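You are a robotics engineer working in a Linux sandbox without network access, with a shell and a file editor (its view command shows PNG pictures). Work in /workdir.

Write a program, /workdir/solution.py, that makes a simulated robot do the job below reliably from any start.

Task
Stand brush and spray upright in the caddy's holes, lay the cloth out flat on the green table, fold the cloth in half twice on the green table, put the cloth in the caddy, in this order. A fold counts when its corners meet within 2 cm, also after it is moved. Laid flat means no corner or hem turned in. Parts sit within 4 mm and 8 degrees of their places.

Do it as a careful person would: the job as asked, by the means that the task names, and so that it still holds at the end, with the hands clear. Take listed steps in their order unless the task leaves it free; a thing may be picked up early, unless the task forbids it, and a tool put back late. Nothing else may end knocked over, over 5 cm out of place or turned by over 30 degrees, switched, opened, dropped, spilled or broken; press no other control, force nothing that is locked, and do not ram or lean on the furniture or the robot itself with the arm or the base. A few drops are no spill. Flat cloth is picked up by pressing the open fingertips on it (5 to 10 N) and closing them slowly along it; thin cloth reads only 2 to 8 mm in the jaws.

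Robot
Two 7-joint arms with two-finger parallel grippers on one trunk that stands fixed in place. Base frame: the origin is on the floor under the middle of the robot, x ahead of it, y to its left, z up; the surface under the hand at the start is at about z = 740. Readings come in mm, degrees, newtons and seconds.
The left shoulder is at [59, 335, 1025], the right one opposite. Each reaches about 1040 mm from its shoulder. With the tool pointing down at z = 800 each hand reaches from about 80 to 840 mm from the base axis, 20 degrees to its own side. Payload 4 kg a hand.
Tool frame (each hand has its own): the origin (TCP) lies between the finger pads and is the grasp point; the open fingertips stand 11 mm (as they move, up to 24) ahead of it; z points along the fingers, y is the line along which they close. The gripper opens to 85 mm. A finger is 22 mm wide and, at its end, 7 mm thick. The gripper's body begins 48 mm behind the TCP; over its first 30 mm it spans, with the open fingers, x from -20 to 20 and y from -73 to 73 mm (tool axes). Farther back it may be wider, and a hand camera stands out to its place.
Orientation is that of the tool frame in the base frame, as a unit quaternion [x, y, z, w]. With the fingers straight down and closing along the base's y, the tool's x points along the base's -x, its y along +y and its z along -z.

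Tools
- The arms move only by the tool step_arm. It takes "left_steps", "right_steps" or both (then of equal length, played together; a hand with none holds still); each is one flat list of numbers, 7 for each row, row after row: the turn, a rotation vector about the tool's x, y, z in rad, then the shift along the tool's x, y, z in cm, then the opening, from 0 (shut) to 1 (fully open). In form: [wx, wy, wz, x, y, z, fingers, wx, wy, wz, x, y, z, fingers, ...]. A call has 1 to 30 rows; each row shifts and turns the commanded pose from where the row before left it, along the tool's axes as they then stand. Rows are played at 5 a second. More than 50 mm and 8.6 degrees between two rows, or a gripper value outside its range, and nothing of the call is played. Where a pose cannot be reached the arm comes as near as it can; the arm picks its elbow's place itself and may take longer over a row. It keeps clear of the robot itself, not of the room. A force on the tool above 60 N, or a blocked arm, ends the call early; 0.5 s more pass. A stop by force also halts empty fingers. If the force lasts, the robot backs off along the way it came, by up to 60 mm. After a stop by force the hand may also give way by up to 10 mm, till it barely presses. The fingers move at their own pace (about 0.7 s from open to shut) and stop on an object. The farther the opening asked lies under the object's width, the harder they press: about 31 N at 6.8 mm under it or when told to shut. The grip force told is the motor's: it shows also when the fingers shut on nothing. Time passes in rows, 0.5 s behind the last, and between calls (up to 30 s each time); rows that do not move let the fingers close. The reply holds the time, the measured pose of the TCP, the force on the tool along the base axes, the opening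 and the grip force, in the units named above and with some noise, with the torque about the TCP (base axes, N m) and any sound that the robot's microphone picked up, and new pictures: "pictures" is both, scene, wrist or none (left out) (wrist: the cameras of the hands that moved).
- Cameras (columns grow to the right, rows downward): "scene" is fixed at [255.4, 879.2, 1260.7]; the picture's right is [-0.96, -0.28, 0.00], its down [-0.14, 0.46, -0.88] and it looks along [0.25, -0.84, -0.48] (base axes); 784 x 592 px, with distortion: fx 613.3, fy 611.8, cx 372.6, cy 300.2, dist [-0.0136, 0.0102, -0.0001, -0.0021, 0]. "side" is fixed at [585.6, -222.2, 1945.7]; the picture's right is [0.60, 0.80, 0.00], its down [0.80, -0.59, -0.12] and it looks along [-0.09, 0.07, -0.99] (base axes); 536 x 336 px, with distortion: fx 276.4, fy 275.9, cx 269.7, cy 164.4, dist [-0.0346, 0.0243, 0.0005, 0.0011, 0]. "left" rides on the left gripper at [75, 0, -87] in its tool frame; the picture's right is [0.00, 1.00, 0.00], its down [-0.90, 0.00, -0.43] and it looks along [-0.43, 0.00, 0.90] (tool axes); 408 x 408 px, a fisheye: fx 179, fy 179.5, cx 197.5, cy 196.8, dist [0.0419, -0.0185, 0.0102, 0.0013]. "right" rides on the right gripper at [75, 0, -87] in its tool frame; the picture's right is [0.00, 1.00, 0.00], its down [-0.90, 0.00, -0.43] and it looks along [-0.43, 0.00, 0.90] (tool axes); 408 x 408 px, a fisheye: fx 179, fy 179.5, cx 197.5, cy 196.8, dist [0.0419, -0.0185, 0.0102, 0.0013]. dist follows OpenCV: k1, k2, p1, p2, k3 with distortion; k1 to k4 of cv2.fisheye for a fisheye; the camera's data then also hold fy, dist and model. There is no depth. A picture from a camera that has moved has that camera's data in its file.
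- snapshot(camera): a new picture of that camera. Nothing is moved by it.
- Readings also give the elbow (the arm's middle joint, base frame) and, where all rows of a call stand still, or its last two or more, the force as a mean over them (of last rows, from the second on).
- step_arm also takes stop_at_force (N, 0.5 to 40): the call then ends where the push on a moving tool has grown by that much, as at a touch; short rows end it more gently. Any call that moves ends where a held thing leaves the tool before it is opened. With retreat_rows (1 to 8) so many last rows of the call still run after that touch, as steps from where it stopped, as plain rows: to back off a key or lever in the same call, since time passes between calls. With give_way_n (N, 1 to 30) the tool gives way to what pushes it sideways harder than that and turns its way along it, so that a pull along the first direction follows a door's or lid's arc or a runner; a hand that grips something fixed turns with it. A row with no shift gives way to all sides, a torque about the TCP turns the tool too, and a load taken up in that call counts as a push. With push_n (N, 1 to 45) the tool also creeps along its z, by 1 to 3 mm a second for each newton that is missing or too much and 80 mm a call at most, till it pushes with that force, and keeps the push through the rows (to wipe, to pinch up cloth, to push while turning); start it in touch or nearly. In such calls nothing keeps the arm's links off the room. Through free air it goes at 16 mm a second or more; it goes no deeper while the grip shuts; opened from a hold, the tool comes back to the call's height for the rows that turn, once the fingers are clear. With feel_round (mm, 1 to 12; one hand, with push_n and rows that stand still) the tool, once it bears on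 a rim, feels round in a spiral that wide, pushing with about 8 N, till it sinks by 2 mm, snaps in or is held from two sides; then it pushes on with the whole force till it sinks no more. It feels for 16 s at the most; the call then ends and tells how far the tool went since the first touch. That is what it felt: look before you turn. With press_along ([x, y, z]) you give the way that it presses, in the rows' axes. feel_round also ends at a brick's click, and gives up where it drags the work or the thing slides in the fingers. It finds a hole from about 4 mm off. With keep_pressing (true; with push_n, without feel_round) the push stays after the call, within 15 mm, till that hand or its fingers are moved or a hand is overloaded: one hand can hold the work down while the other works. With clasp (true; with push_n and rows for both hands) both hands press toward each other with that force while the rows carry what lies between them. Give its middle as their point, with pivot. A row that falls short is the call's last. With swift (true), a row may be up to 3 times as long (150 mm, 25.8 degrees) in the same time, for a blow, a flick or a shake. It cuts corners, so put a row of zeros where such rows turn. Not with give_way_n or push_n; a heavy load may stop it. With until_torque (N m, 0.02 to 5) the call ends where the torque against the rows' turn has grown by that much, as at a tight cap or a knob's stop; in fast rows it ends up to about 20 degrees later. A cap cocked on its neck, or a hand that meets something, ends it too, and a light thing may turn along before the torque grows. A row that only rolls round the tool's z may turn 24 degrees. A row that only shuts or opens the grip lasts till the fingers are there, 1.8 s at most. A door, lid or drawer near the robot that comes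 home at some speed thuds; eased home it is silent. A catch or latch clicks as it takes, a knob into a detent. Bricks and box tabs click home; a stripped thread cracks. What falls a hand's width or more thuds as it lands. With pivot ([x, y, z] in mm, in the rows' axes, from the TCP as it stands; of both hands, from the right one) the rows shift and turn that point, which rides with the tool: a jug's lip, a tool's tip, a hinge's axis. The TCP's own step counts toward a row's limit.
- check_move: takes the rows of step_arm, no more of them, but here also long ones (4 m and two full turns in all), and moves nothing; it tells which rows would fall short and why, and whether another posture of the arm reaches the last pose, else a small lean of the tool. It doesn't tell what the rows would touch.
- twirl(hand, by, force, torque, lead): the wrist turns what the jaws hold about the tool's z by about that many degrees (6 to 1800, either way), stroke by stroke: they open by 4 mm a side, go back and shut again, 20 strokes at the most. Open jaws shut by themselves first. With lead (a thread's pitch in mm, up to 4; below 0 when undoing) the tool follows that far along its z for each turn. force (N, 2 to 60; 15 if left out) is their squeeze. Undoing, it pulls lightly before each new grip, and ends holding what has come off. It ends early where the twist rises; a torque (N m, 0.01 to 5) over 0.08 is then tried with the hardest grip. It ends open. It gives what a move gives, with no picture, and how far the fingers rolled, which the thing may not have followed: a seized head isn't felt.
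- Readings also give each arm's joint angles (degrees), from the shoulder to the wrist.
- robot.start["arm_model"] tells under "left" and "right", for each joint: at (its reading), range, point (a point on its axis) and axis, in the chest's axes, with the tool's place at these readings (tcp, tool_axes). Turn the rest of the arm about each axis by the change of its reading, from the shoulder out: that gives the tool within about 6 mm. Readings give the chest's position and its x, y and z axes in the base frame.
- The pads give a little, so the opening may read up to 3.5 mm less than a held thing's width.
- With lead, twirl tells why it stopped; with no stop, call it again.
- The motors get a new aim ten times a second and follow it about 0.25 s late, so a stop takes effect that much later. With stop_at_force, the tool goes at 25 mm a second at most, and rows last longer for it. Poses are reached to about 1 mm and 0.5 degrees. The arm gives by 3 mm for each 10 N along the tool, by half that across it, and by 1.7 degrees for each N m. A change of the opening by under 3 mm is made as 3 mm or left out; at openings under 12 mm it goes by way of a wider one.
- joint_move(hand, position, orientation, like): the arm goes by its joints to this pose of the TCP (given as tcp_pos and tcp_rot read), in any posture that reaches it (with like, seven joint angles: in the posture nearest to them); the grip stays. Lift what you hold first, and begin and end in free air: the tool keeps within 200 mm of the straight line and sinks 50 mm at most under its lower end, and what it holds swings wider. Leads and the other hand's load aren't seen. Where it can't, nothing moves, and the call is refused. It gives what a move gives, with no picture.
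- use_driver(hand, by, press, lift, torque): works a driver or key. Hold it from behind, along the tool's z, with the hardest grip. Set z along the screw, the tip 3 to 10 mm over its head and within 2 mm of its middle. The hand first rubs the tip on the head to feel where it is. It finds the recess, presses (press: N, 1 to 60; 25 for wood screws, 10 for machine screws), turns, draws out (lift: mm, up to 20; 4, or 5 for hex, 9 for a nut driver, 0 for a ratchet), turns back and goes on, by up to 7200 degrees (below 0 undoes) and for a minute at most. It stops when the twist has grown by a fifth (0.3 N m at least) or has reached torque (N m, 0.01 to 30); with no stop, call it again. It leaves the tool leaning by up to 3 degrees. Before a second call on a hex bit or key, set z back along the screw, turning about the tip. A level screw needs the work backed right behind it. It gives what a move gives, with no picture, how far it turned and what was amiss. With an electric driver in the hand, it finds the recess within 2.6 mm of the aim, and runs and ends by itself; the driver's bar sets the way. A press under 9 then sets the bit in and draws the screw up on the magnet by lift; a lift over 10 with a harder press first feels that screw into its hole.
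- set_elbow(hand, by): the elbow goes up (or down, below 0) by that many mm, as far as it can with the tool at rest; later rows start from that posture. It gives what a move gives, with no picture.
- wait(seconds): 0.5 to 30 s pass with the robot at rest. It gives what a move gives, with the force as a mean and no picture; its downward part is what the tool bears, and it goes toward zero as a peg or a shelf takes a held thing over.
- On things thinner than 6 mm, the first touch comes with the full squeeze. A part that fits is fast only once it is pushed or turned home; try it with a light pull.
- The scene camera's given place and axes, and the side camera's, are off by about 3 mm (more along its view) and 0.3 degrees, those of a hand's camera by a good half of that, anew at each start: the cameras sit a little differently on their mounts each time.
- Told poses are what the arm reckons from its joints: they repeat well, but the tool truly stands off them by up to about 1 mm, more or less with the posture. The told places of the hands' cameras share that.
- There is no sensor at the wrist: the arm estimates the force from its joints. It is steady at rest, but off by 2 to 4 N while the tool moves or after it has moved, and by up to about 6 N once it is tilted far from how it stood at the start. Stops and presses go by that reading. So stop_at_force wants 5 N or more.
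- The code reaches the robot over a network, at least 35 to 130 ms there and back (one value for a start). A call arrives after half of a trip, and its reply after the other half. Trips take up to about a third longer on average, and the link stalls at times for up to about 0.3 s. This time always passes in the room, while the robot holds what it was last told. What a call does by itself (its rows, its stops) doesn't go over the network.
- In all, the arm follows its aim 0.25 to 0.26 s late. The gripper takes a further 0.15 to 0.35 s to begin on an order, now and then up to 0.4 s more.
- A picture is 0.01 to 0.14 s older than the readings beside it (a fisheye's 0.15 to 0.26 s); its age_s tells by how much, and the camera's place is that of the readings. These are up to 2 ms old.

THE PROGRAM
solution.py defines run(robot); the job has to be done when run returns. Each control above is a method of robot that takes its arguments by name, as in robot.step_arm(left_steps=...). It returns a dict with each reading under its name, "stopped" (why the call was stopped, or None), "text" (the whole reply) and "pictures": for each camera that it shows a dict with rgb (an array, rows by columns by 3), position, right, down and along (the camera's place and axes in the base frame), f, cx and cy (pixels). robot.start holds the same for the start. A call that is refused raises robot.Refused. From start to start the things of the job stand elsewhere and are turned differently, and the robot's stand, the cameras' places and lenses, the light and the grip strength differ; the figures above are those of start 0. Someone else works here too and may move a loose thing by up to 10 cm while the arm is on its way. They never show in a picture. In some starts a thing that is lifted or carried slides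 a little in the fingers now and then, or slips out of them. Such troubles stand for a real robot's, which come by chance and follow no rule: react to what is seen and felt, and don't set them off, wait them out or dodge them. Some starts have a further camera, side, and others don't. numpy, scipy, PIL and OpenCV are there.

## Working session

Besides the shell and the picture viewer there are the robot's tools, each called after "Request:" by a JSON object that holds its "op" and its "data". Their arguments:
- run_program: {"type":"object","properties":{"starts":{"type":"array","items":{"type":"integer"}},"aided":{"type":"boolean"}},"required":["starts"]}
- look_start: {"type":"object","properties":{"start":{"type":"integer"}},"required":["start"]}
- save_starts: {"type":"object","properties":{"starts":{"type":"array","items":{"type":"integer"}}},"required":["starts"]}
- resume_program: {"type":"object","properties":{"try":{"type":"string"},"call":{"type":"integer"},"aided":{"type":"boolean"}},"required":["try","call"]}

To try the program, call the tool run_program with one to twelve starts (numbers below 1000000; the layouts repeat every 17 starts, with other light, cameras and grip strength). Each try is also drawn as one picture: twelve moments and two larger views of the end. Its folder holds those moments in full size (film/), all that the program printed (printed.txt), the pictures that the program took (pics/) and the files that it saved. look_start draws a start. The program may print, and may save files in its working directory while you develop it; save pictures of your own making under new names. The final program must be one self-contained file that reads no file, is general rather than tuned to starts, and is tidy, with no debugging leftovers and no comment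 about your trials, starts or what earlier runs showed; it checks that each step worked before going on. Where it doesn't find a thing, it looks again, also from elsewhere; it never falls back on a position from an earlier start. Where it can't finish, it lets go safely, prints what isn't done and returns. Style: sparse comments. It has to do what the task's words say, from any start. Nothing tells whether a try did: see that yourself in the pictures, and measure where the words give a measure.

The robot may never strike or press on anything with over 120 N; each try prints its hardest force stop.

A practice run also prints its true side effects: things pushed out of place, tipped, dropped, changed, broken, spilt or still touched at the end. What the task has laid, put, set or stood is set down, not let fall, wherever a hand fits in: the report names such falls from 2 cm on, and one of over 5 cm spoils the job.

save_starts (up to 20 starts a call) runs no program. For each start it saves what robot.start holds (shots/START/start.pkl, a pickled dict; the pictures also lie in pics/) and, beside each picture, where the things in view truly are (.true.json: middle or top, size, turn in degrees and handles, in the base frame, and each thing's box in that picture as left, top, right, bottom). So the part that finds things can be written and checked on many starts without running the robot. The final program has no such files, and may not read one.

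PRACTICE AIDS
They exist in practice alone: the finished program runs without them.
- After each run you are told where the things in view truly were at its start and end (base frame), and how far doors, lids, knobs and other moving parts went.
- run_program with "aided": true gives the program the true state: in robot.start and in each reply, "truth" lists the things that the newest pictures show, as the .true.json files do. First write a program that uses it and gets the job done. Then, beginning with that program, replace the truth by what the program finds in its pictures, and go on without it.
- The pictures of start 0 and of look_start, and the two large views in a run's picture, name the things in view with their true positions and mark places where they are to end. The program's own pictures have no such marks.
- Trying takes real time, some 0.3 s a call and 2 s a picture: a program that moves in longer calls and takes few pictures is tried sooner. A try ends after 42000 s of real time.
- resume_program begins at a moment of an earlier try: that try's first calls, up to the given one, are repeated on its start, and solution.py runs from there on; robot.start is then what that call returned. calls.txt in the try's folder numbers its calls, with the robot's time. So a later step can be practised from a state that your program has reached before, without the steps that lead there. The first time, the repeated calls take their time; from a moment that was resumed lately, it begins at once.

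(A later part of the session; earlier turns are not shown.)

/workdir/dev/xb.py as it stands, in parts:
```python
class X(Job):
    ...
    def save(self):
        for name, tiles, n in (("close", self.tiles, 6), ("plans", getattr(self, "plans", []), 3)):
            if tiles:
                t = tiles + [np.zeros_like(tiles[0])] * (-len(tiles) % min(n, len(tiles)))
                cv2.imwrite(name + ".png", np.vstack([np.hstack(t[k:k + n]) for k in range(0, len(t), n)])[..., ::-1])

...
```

View /tmp/steps.png

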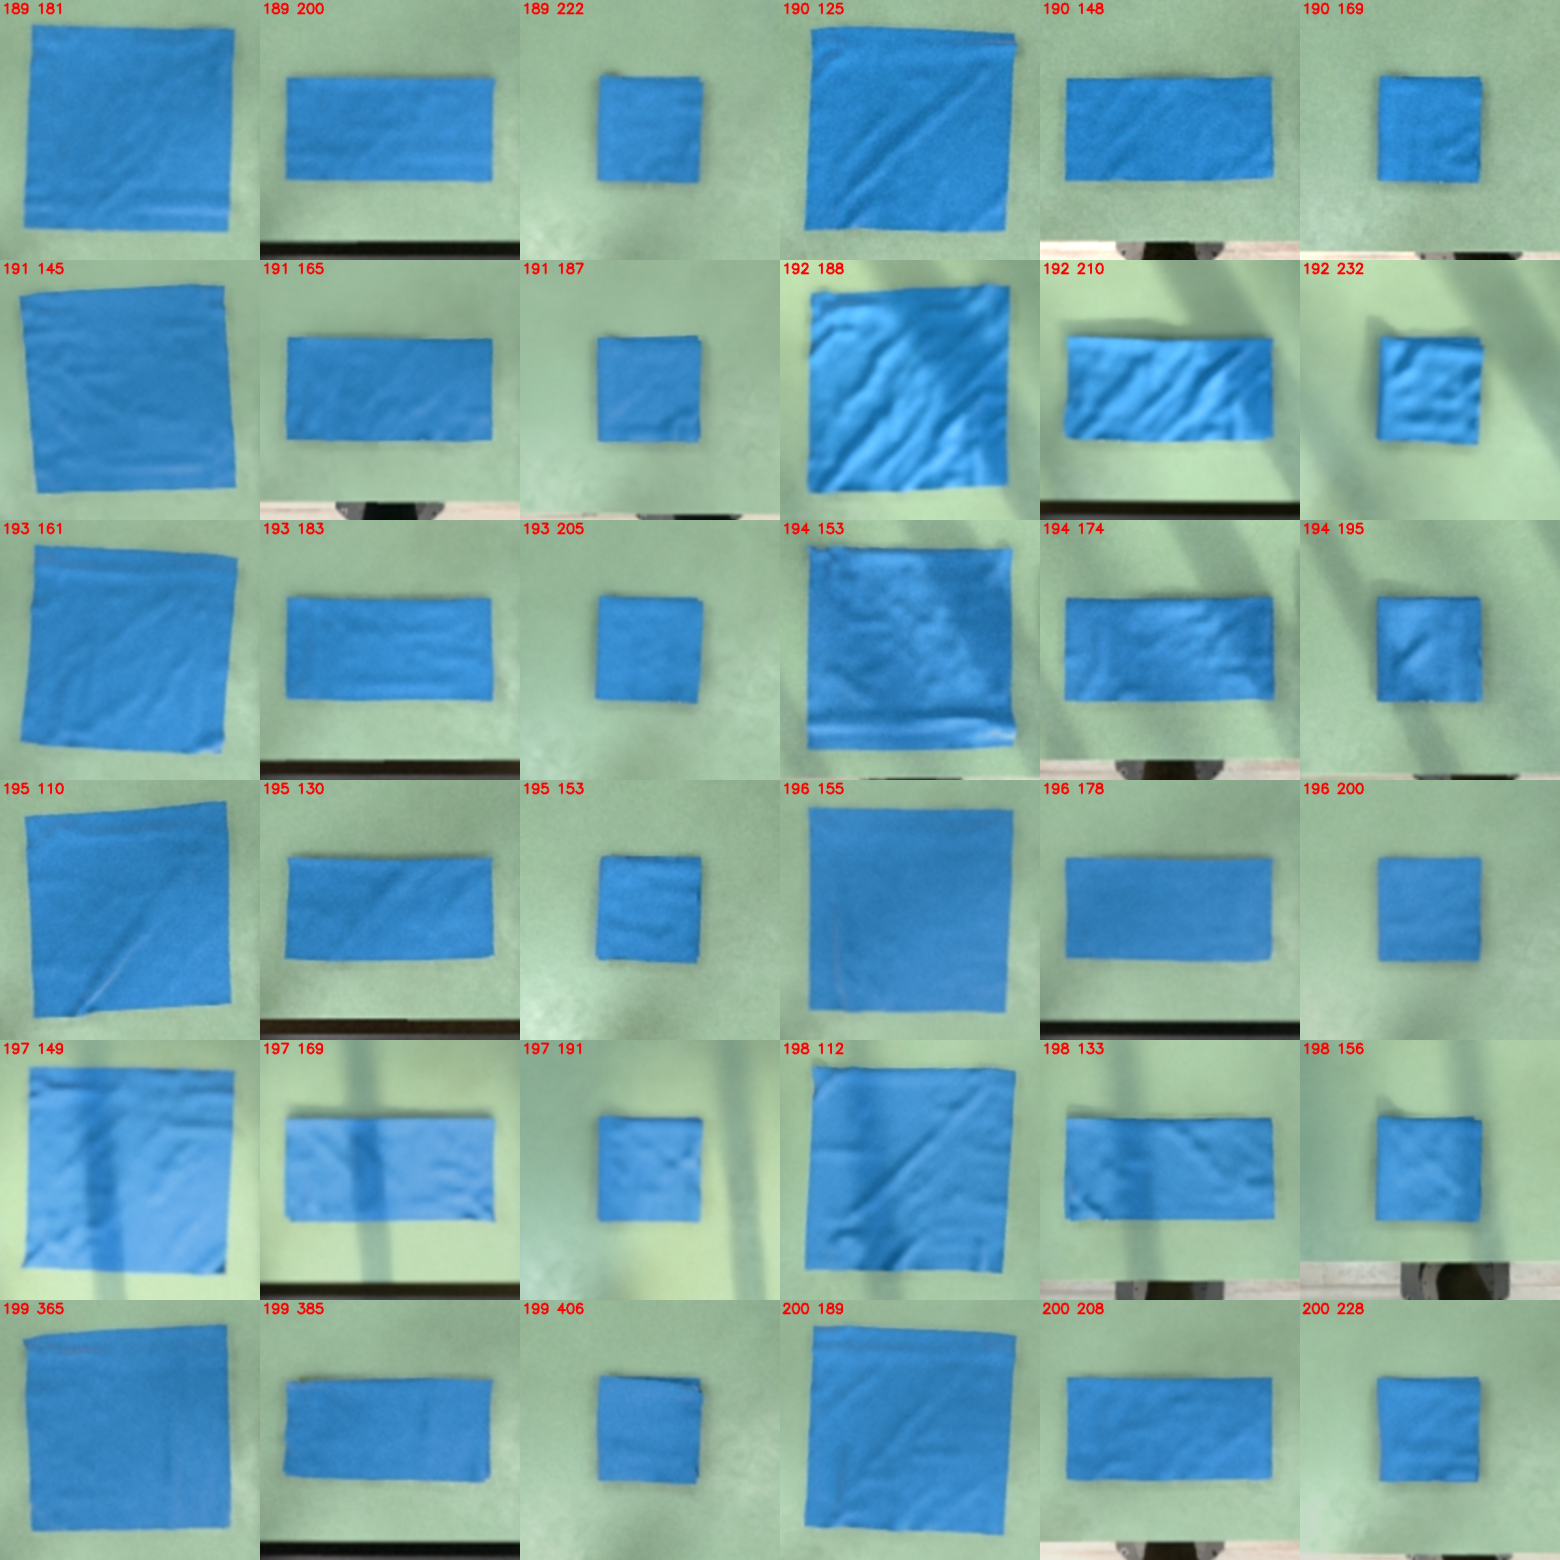

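View /tmp/ends.png

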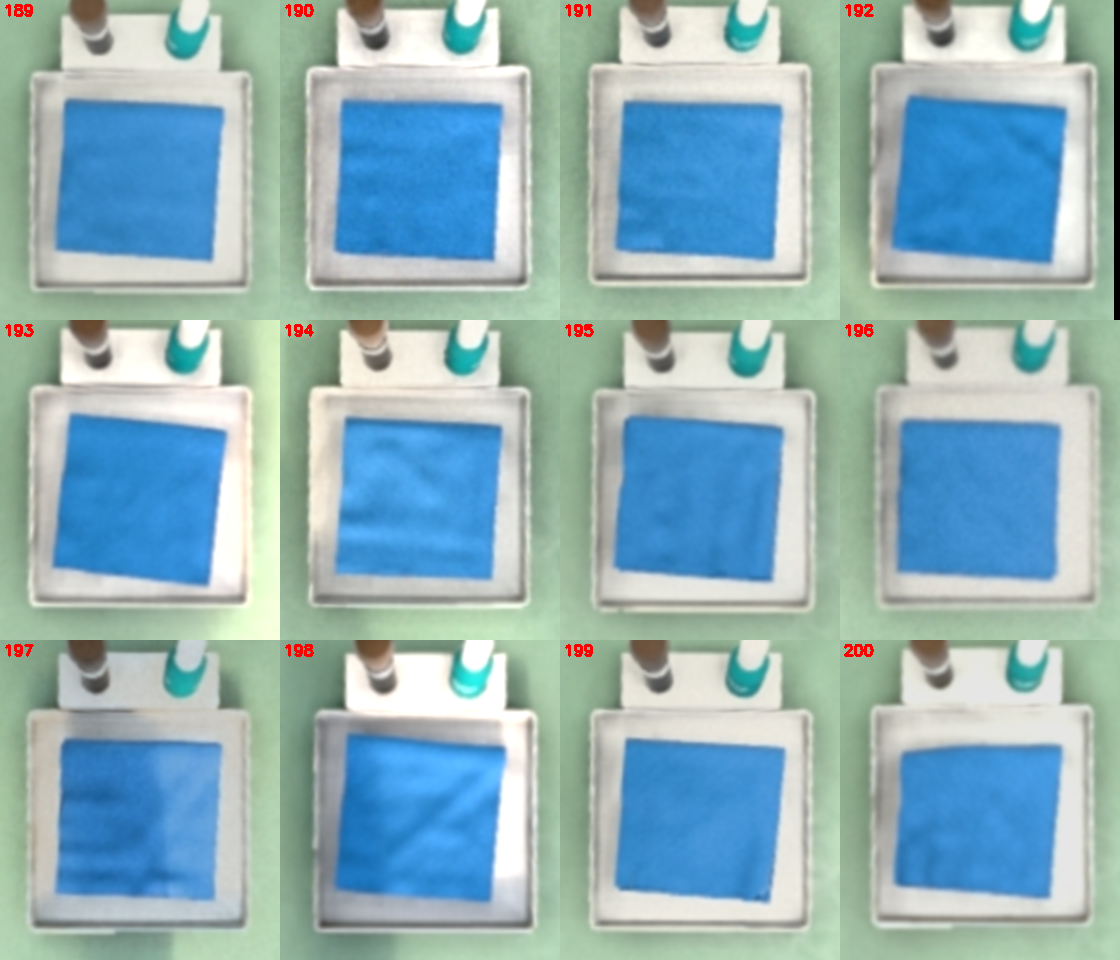

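```bash
cd /workdir && cmp solution.py runs/074_start189/solution.py && echo same && ls runs/074_start189 && ls runs/074_start189/film && ls runs/074_start189/pics | head -60 && head -70 runs/074_start189/calls.txt | cut -c1-200
```

```text
same
calls.txt
film
film.png
pics
printed.txt
solution.py
00_0s.png
01_21s.png
02_44s.png
03_62s.png
04_86s.png
05_122s.png
06_154s.png
07_196s.png
08_248s.png
09_296s.png
10_375s.png
11_453s.png
000_left.json
000_left.png
000_right.json
000_right.png
000_scene.json
000_scene.png
000_side.json
000_side.png
005_right.json
005_right.png
006_left.json
006_left.png
007_scene.json
007_scene.png
009_right.json
009_right.png
013_right.json
013_right.png
016_right.json
016_right.png
018_right.json
018_right.png
024_right.json
024_right.png
027_right.json
027_right.png
031_right.json
031_right.png
033_right.json
033_right.png
040_right.json
040_right.png
041_left.json
041_left.png
042_scene.json
042_scene.png
045_right.json
045_right.png
049_right.json
049_right.png
051_right.json
051_right.png
054_right.json
054_right.png
059_right.json
059_right.png
061_left.json
061_left.png
062_right.json
062_right.png
073_right.json
073_right.png
075_right.json
075_right.png
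077_right.json
077_right.png
084_left.json
084_left.png
086_left.json
086_left.png
1 1.1 s set_elbow
2 5.8 s step_arm
3 10.1 s step_arm
4 10.2 s snapshot
5 10.3 s snapshot
6 10.4 s snapshot
7 14.1 s step_arm
8 14.2 s snapshot
9 15.6 s step_arm
10 19.0 s step_arm
11 19.1 s snapshot
12 21.3 s step_arm
13 21.4 s snapshot
14 25.0 s step_arm
15 25.1 s snapshot
16 26.8 s step_arm
17 29.6 s step_arm
18 33.7 s step_arm
19 33.8 s snapshot
20 39.0 s step_arm
21 39.0 s snapshot
22 40.5 s step_arm
23 44.3 s step_arm
24 44.4 s snapshot
25 46.8 s step_arm
26 46.9 s snapshot
27 48.2 s step_arm
28 50.6 s step_arm
29 60.0 s joint_move
30 61.8 s step_arm
31 61.8 s snapshot
32 62.0 s snapshot
33 62.0 s snapshot
34 67.2 s step_arm
35 67.3 s snapshot
36 68.7 s step_arm
37 72.6 s step_arm
38 72.7 s snapshot
39 74.7 s step_arm
40 74.8 s snapshot
41 77.7 s step_arm
42 77.8 s snapshot
43 79.7 s step_arm
44 82.4 s step_arm
45 86.0 s step_arm
46 86.0 s snapshot
47 89.5 s step_arm
48 89.5 s snapshot
49 89.7 s snapshot
50 93.3 s step_arm
51 94.1 s step_arm
52 96.9 s step_arm
53 99.0 s step_arm
54 104.2 s step_arm
55 109.0 s step_arm
56 110.2 s step_arm
57 110.2 s snapshot
58 111.9 s step_arm
59 111.9 s snapshot
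60 114.2 s step_arm
61 114.3 s snapshot
62 121.5 s step_arm
63 125.5 s step_arm
64 131.3 s step_arm
65 132.5 s step_arm
66 132.5 s snapshot
67 134.8 s step_arm
68 134.8 s snapshot
69 138.5 s step_arm
70 141.6 s step_arm
```

View /workdir/runs/074_start189/film.png

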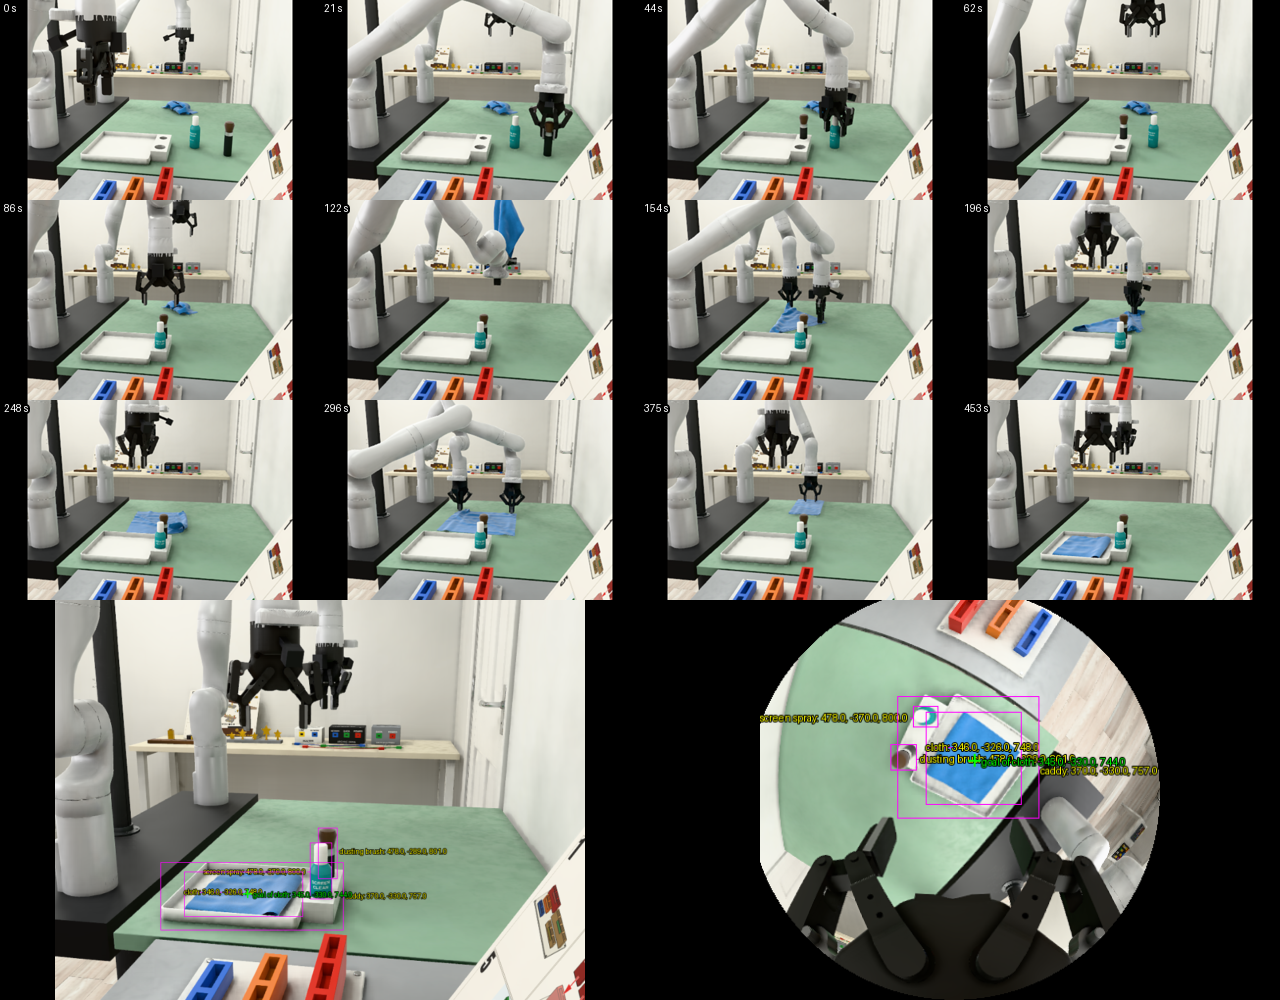

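```bash
cd /workdir && cat runs/074_start189/printed.txt; python3 -c "
from PIL import Image, ImageDraw
import glob,os
d='runs/074_start189/pics/'
fs=['009_right','018_right','024_right','027_right','031_right','033_right','040_right','042_scene','045_right','049_right','051_right','054_right']
W=Image.new('RGB',(4*408,3*408))
for i,f in enumerate(fs):
    im=Image.open(d+f+'.png').convert('RGB').resize((408,408))
    ImageDraw.Draw(im).text((4,4),f,fill=(255,0,0))
    W.paste(im,((i%4)*408,(i//4)*408))
W.save('/tmp/m189.png')
"
```

```text
(no output)
```

View /tmp/m189.png

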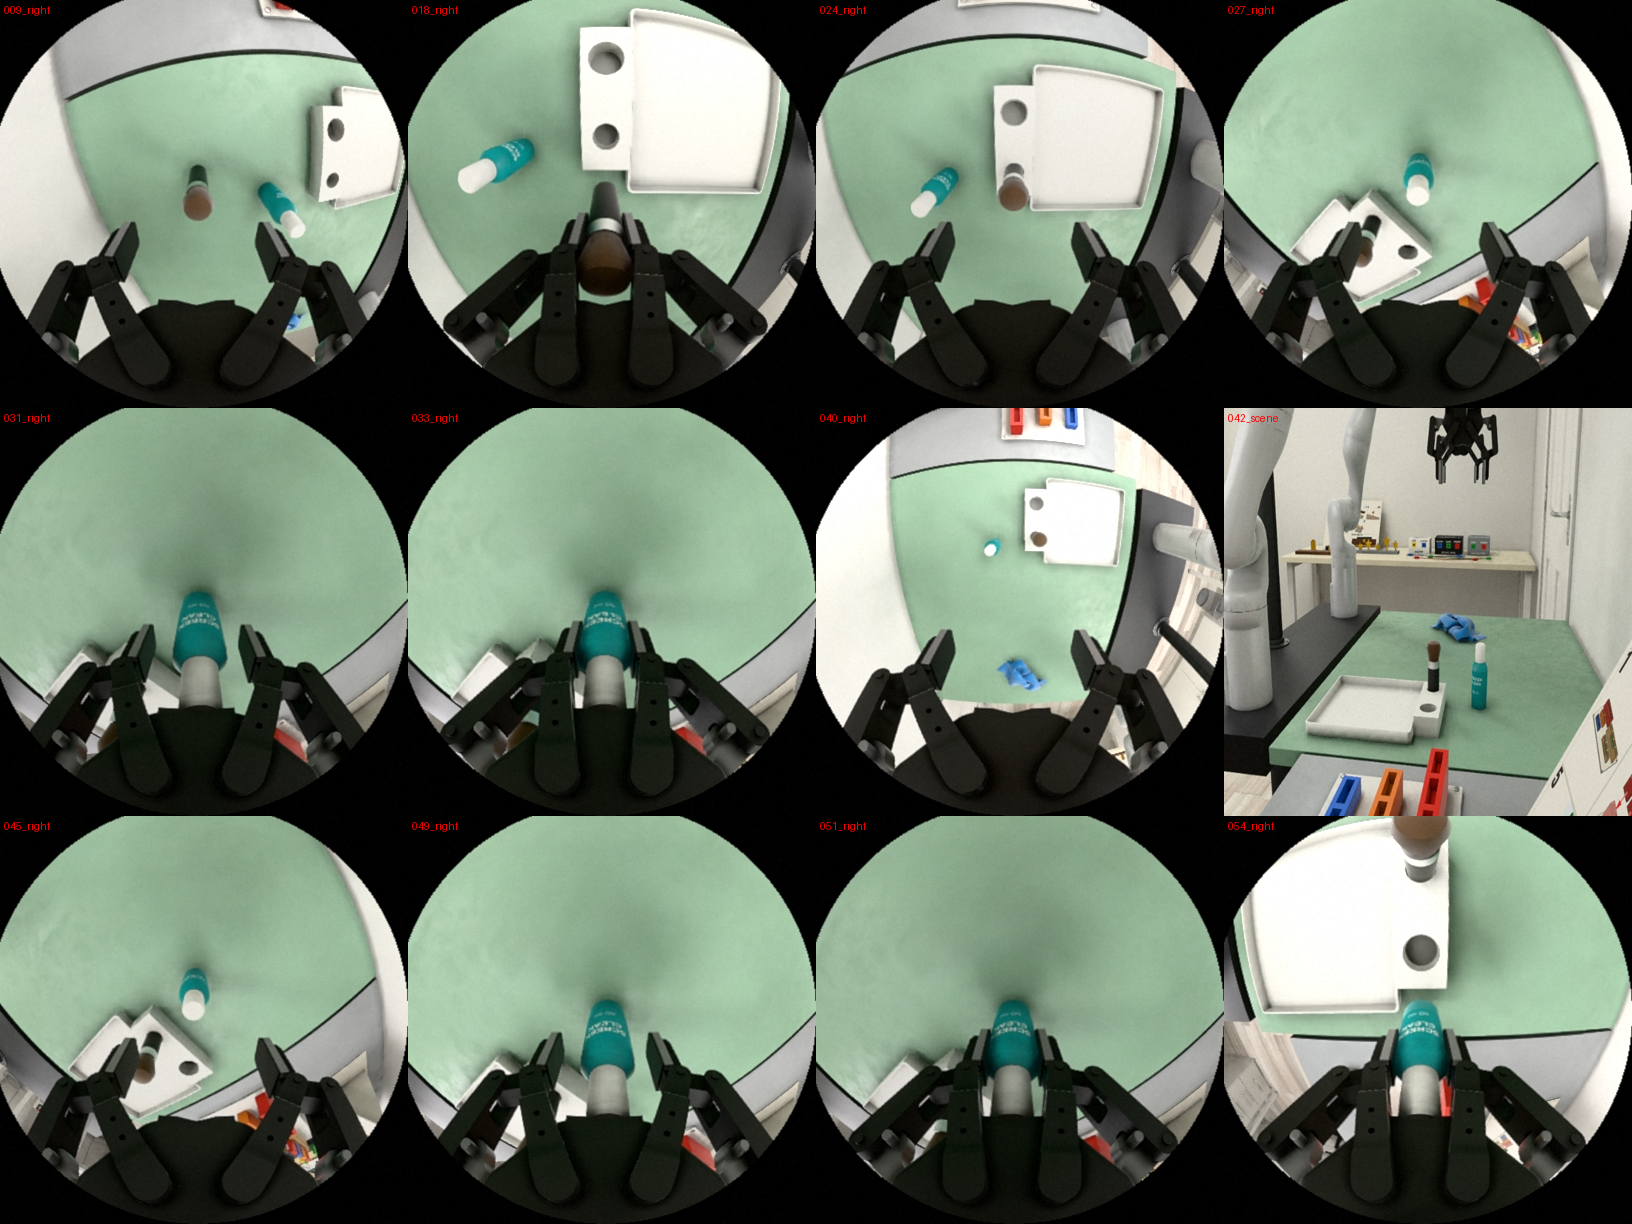

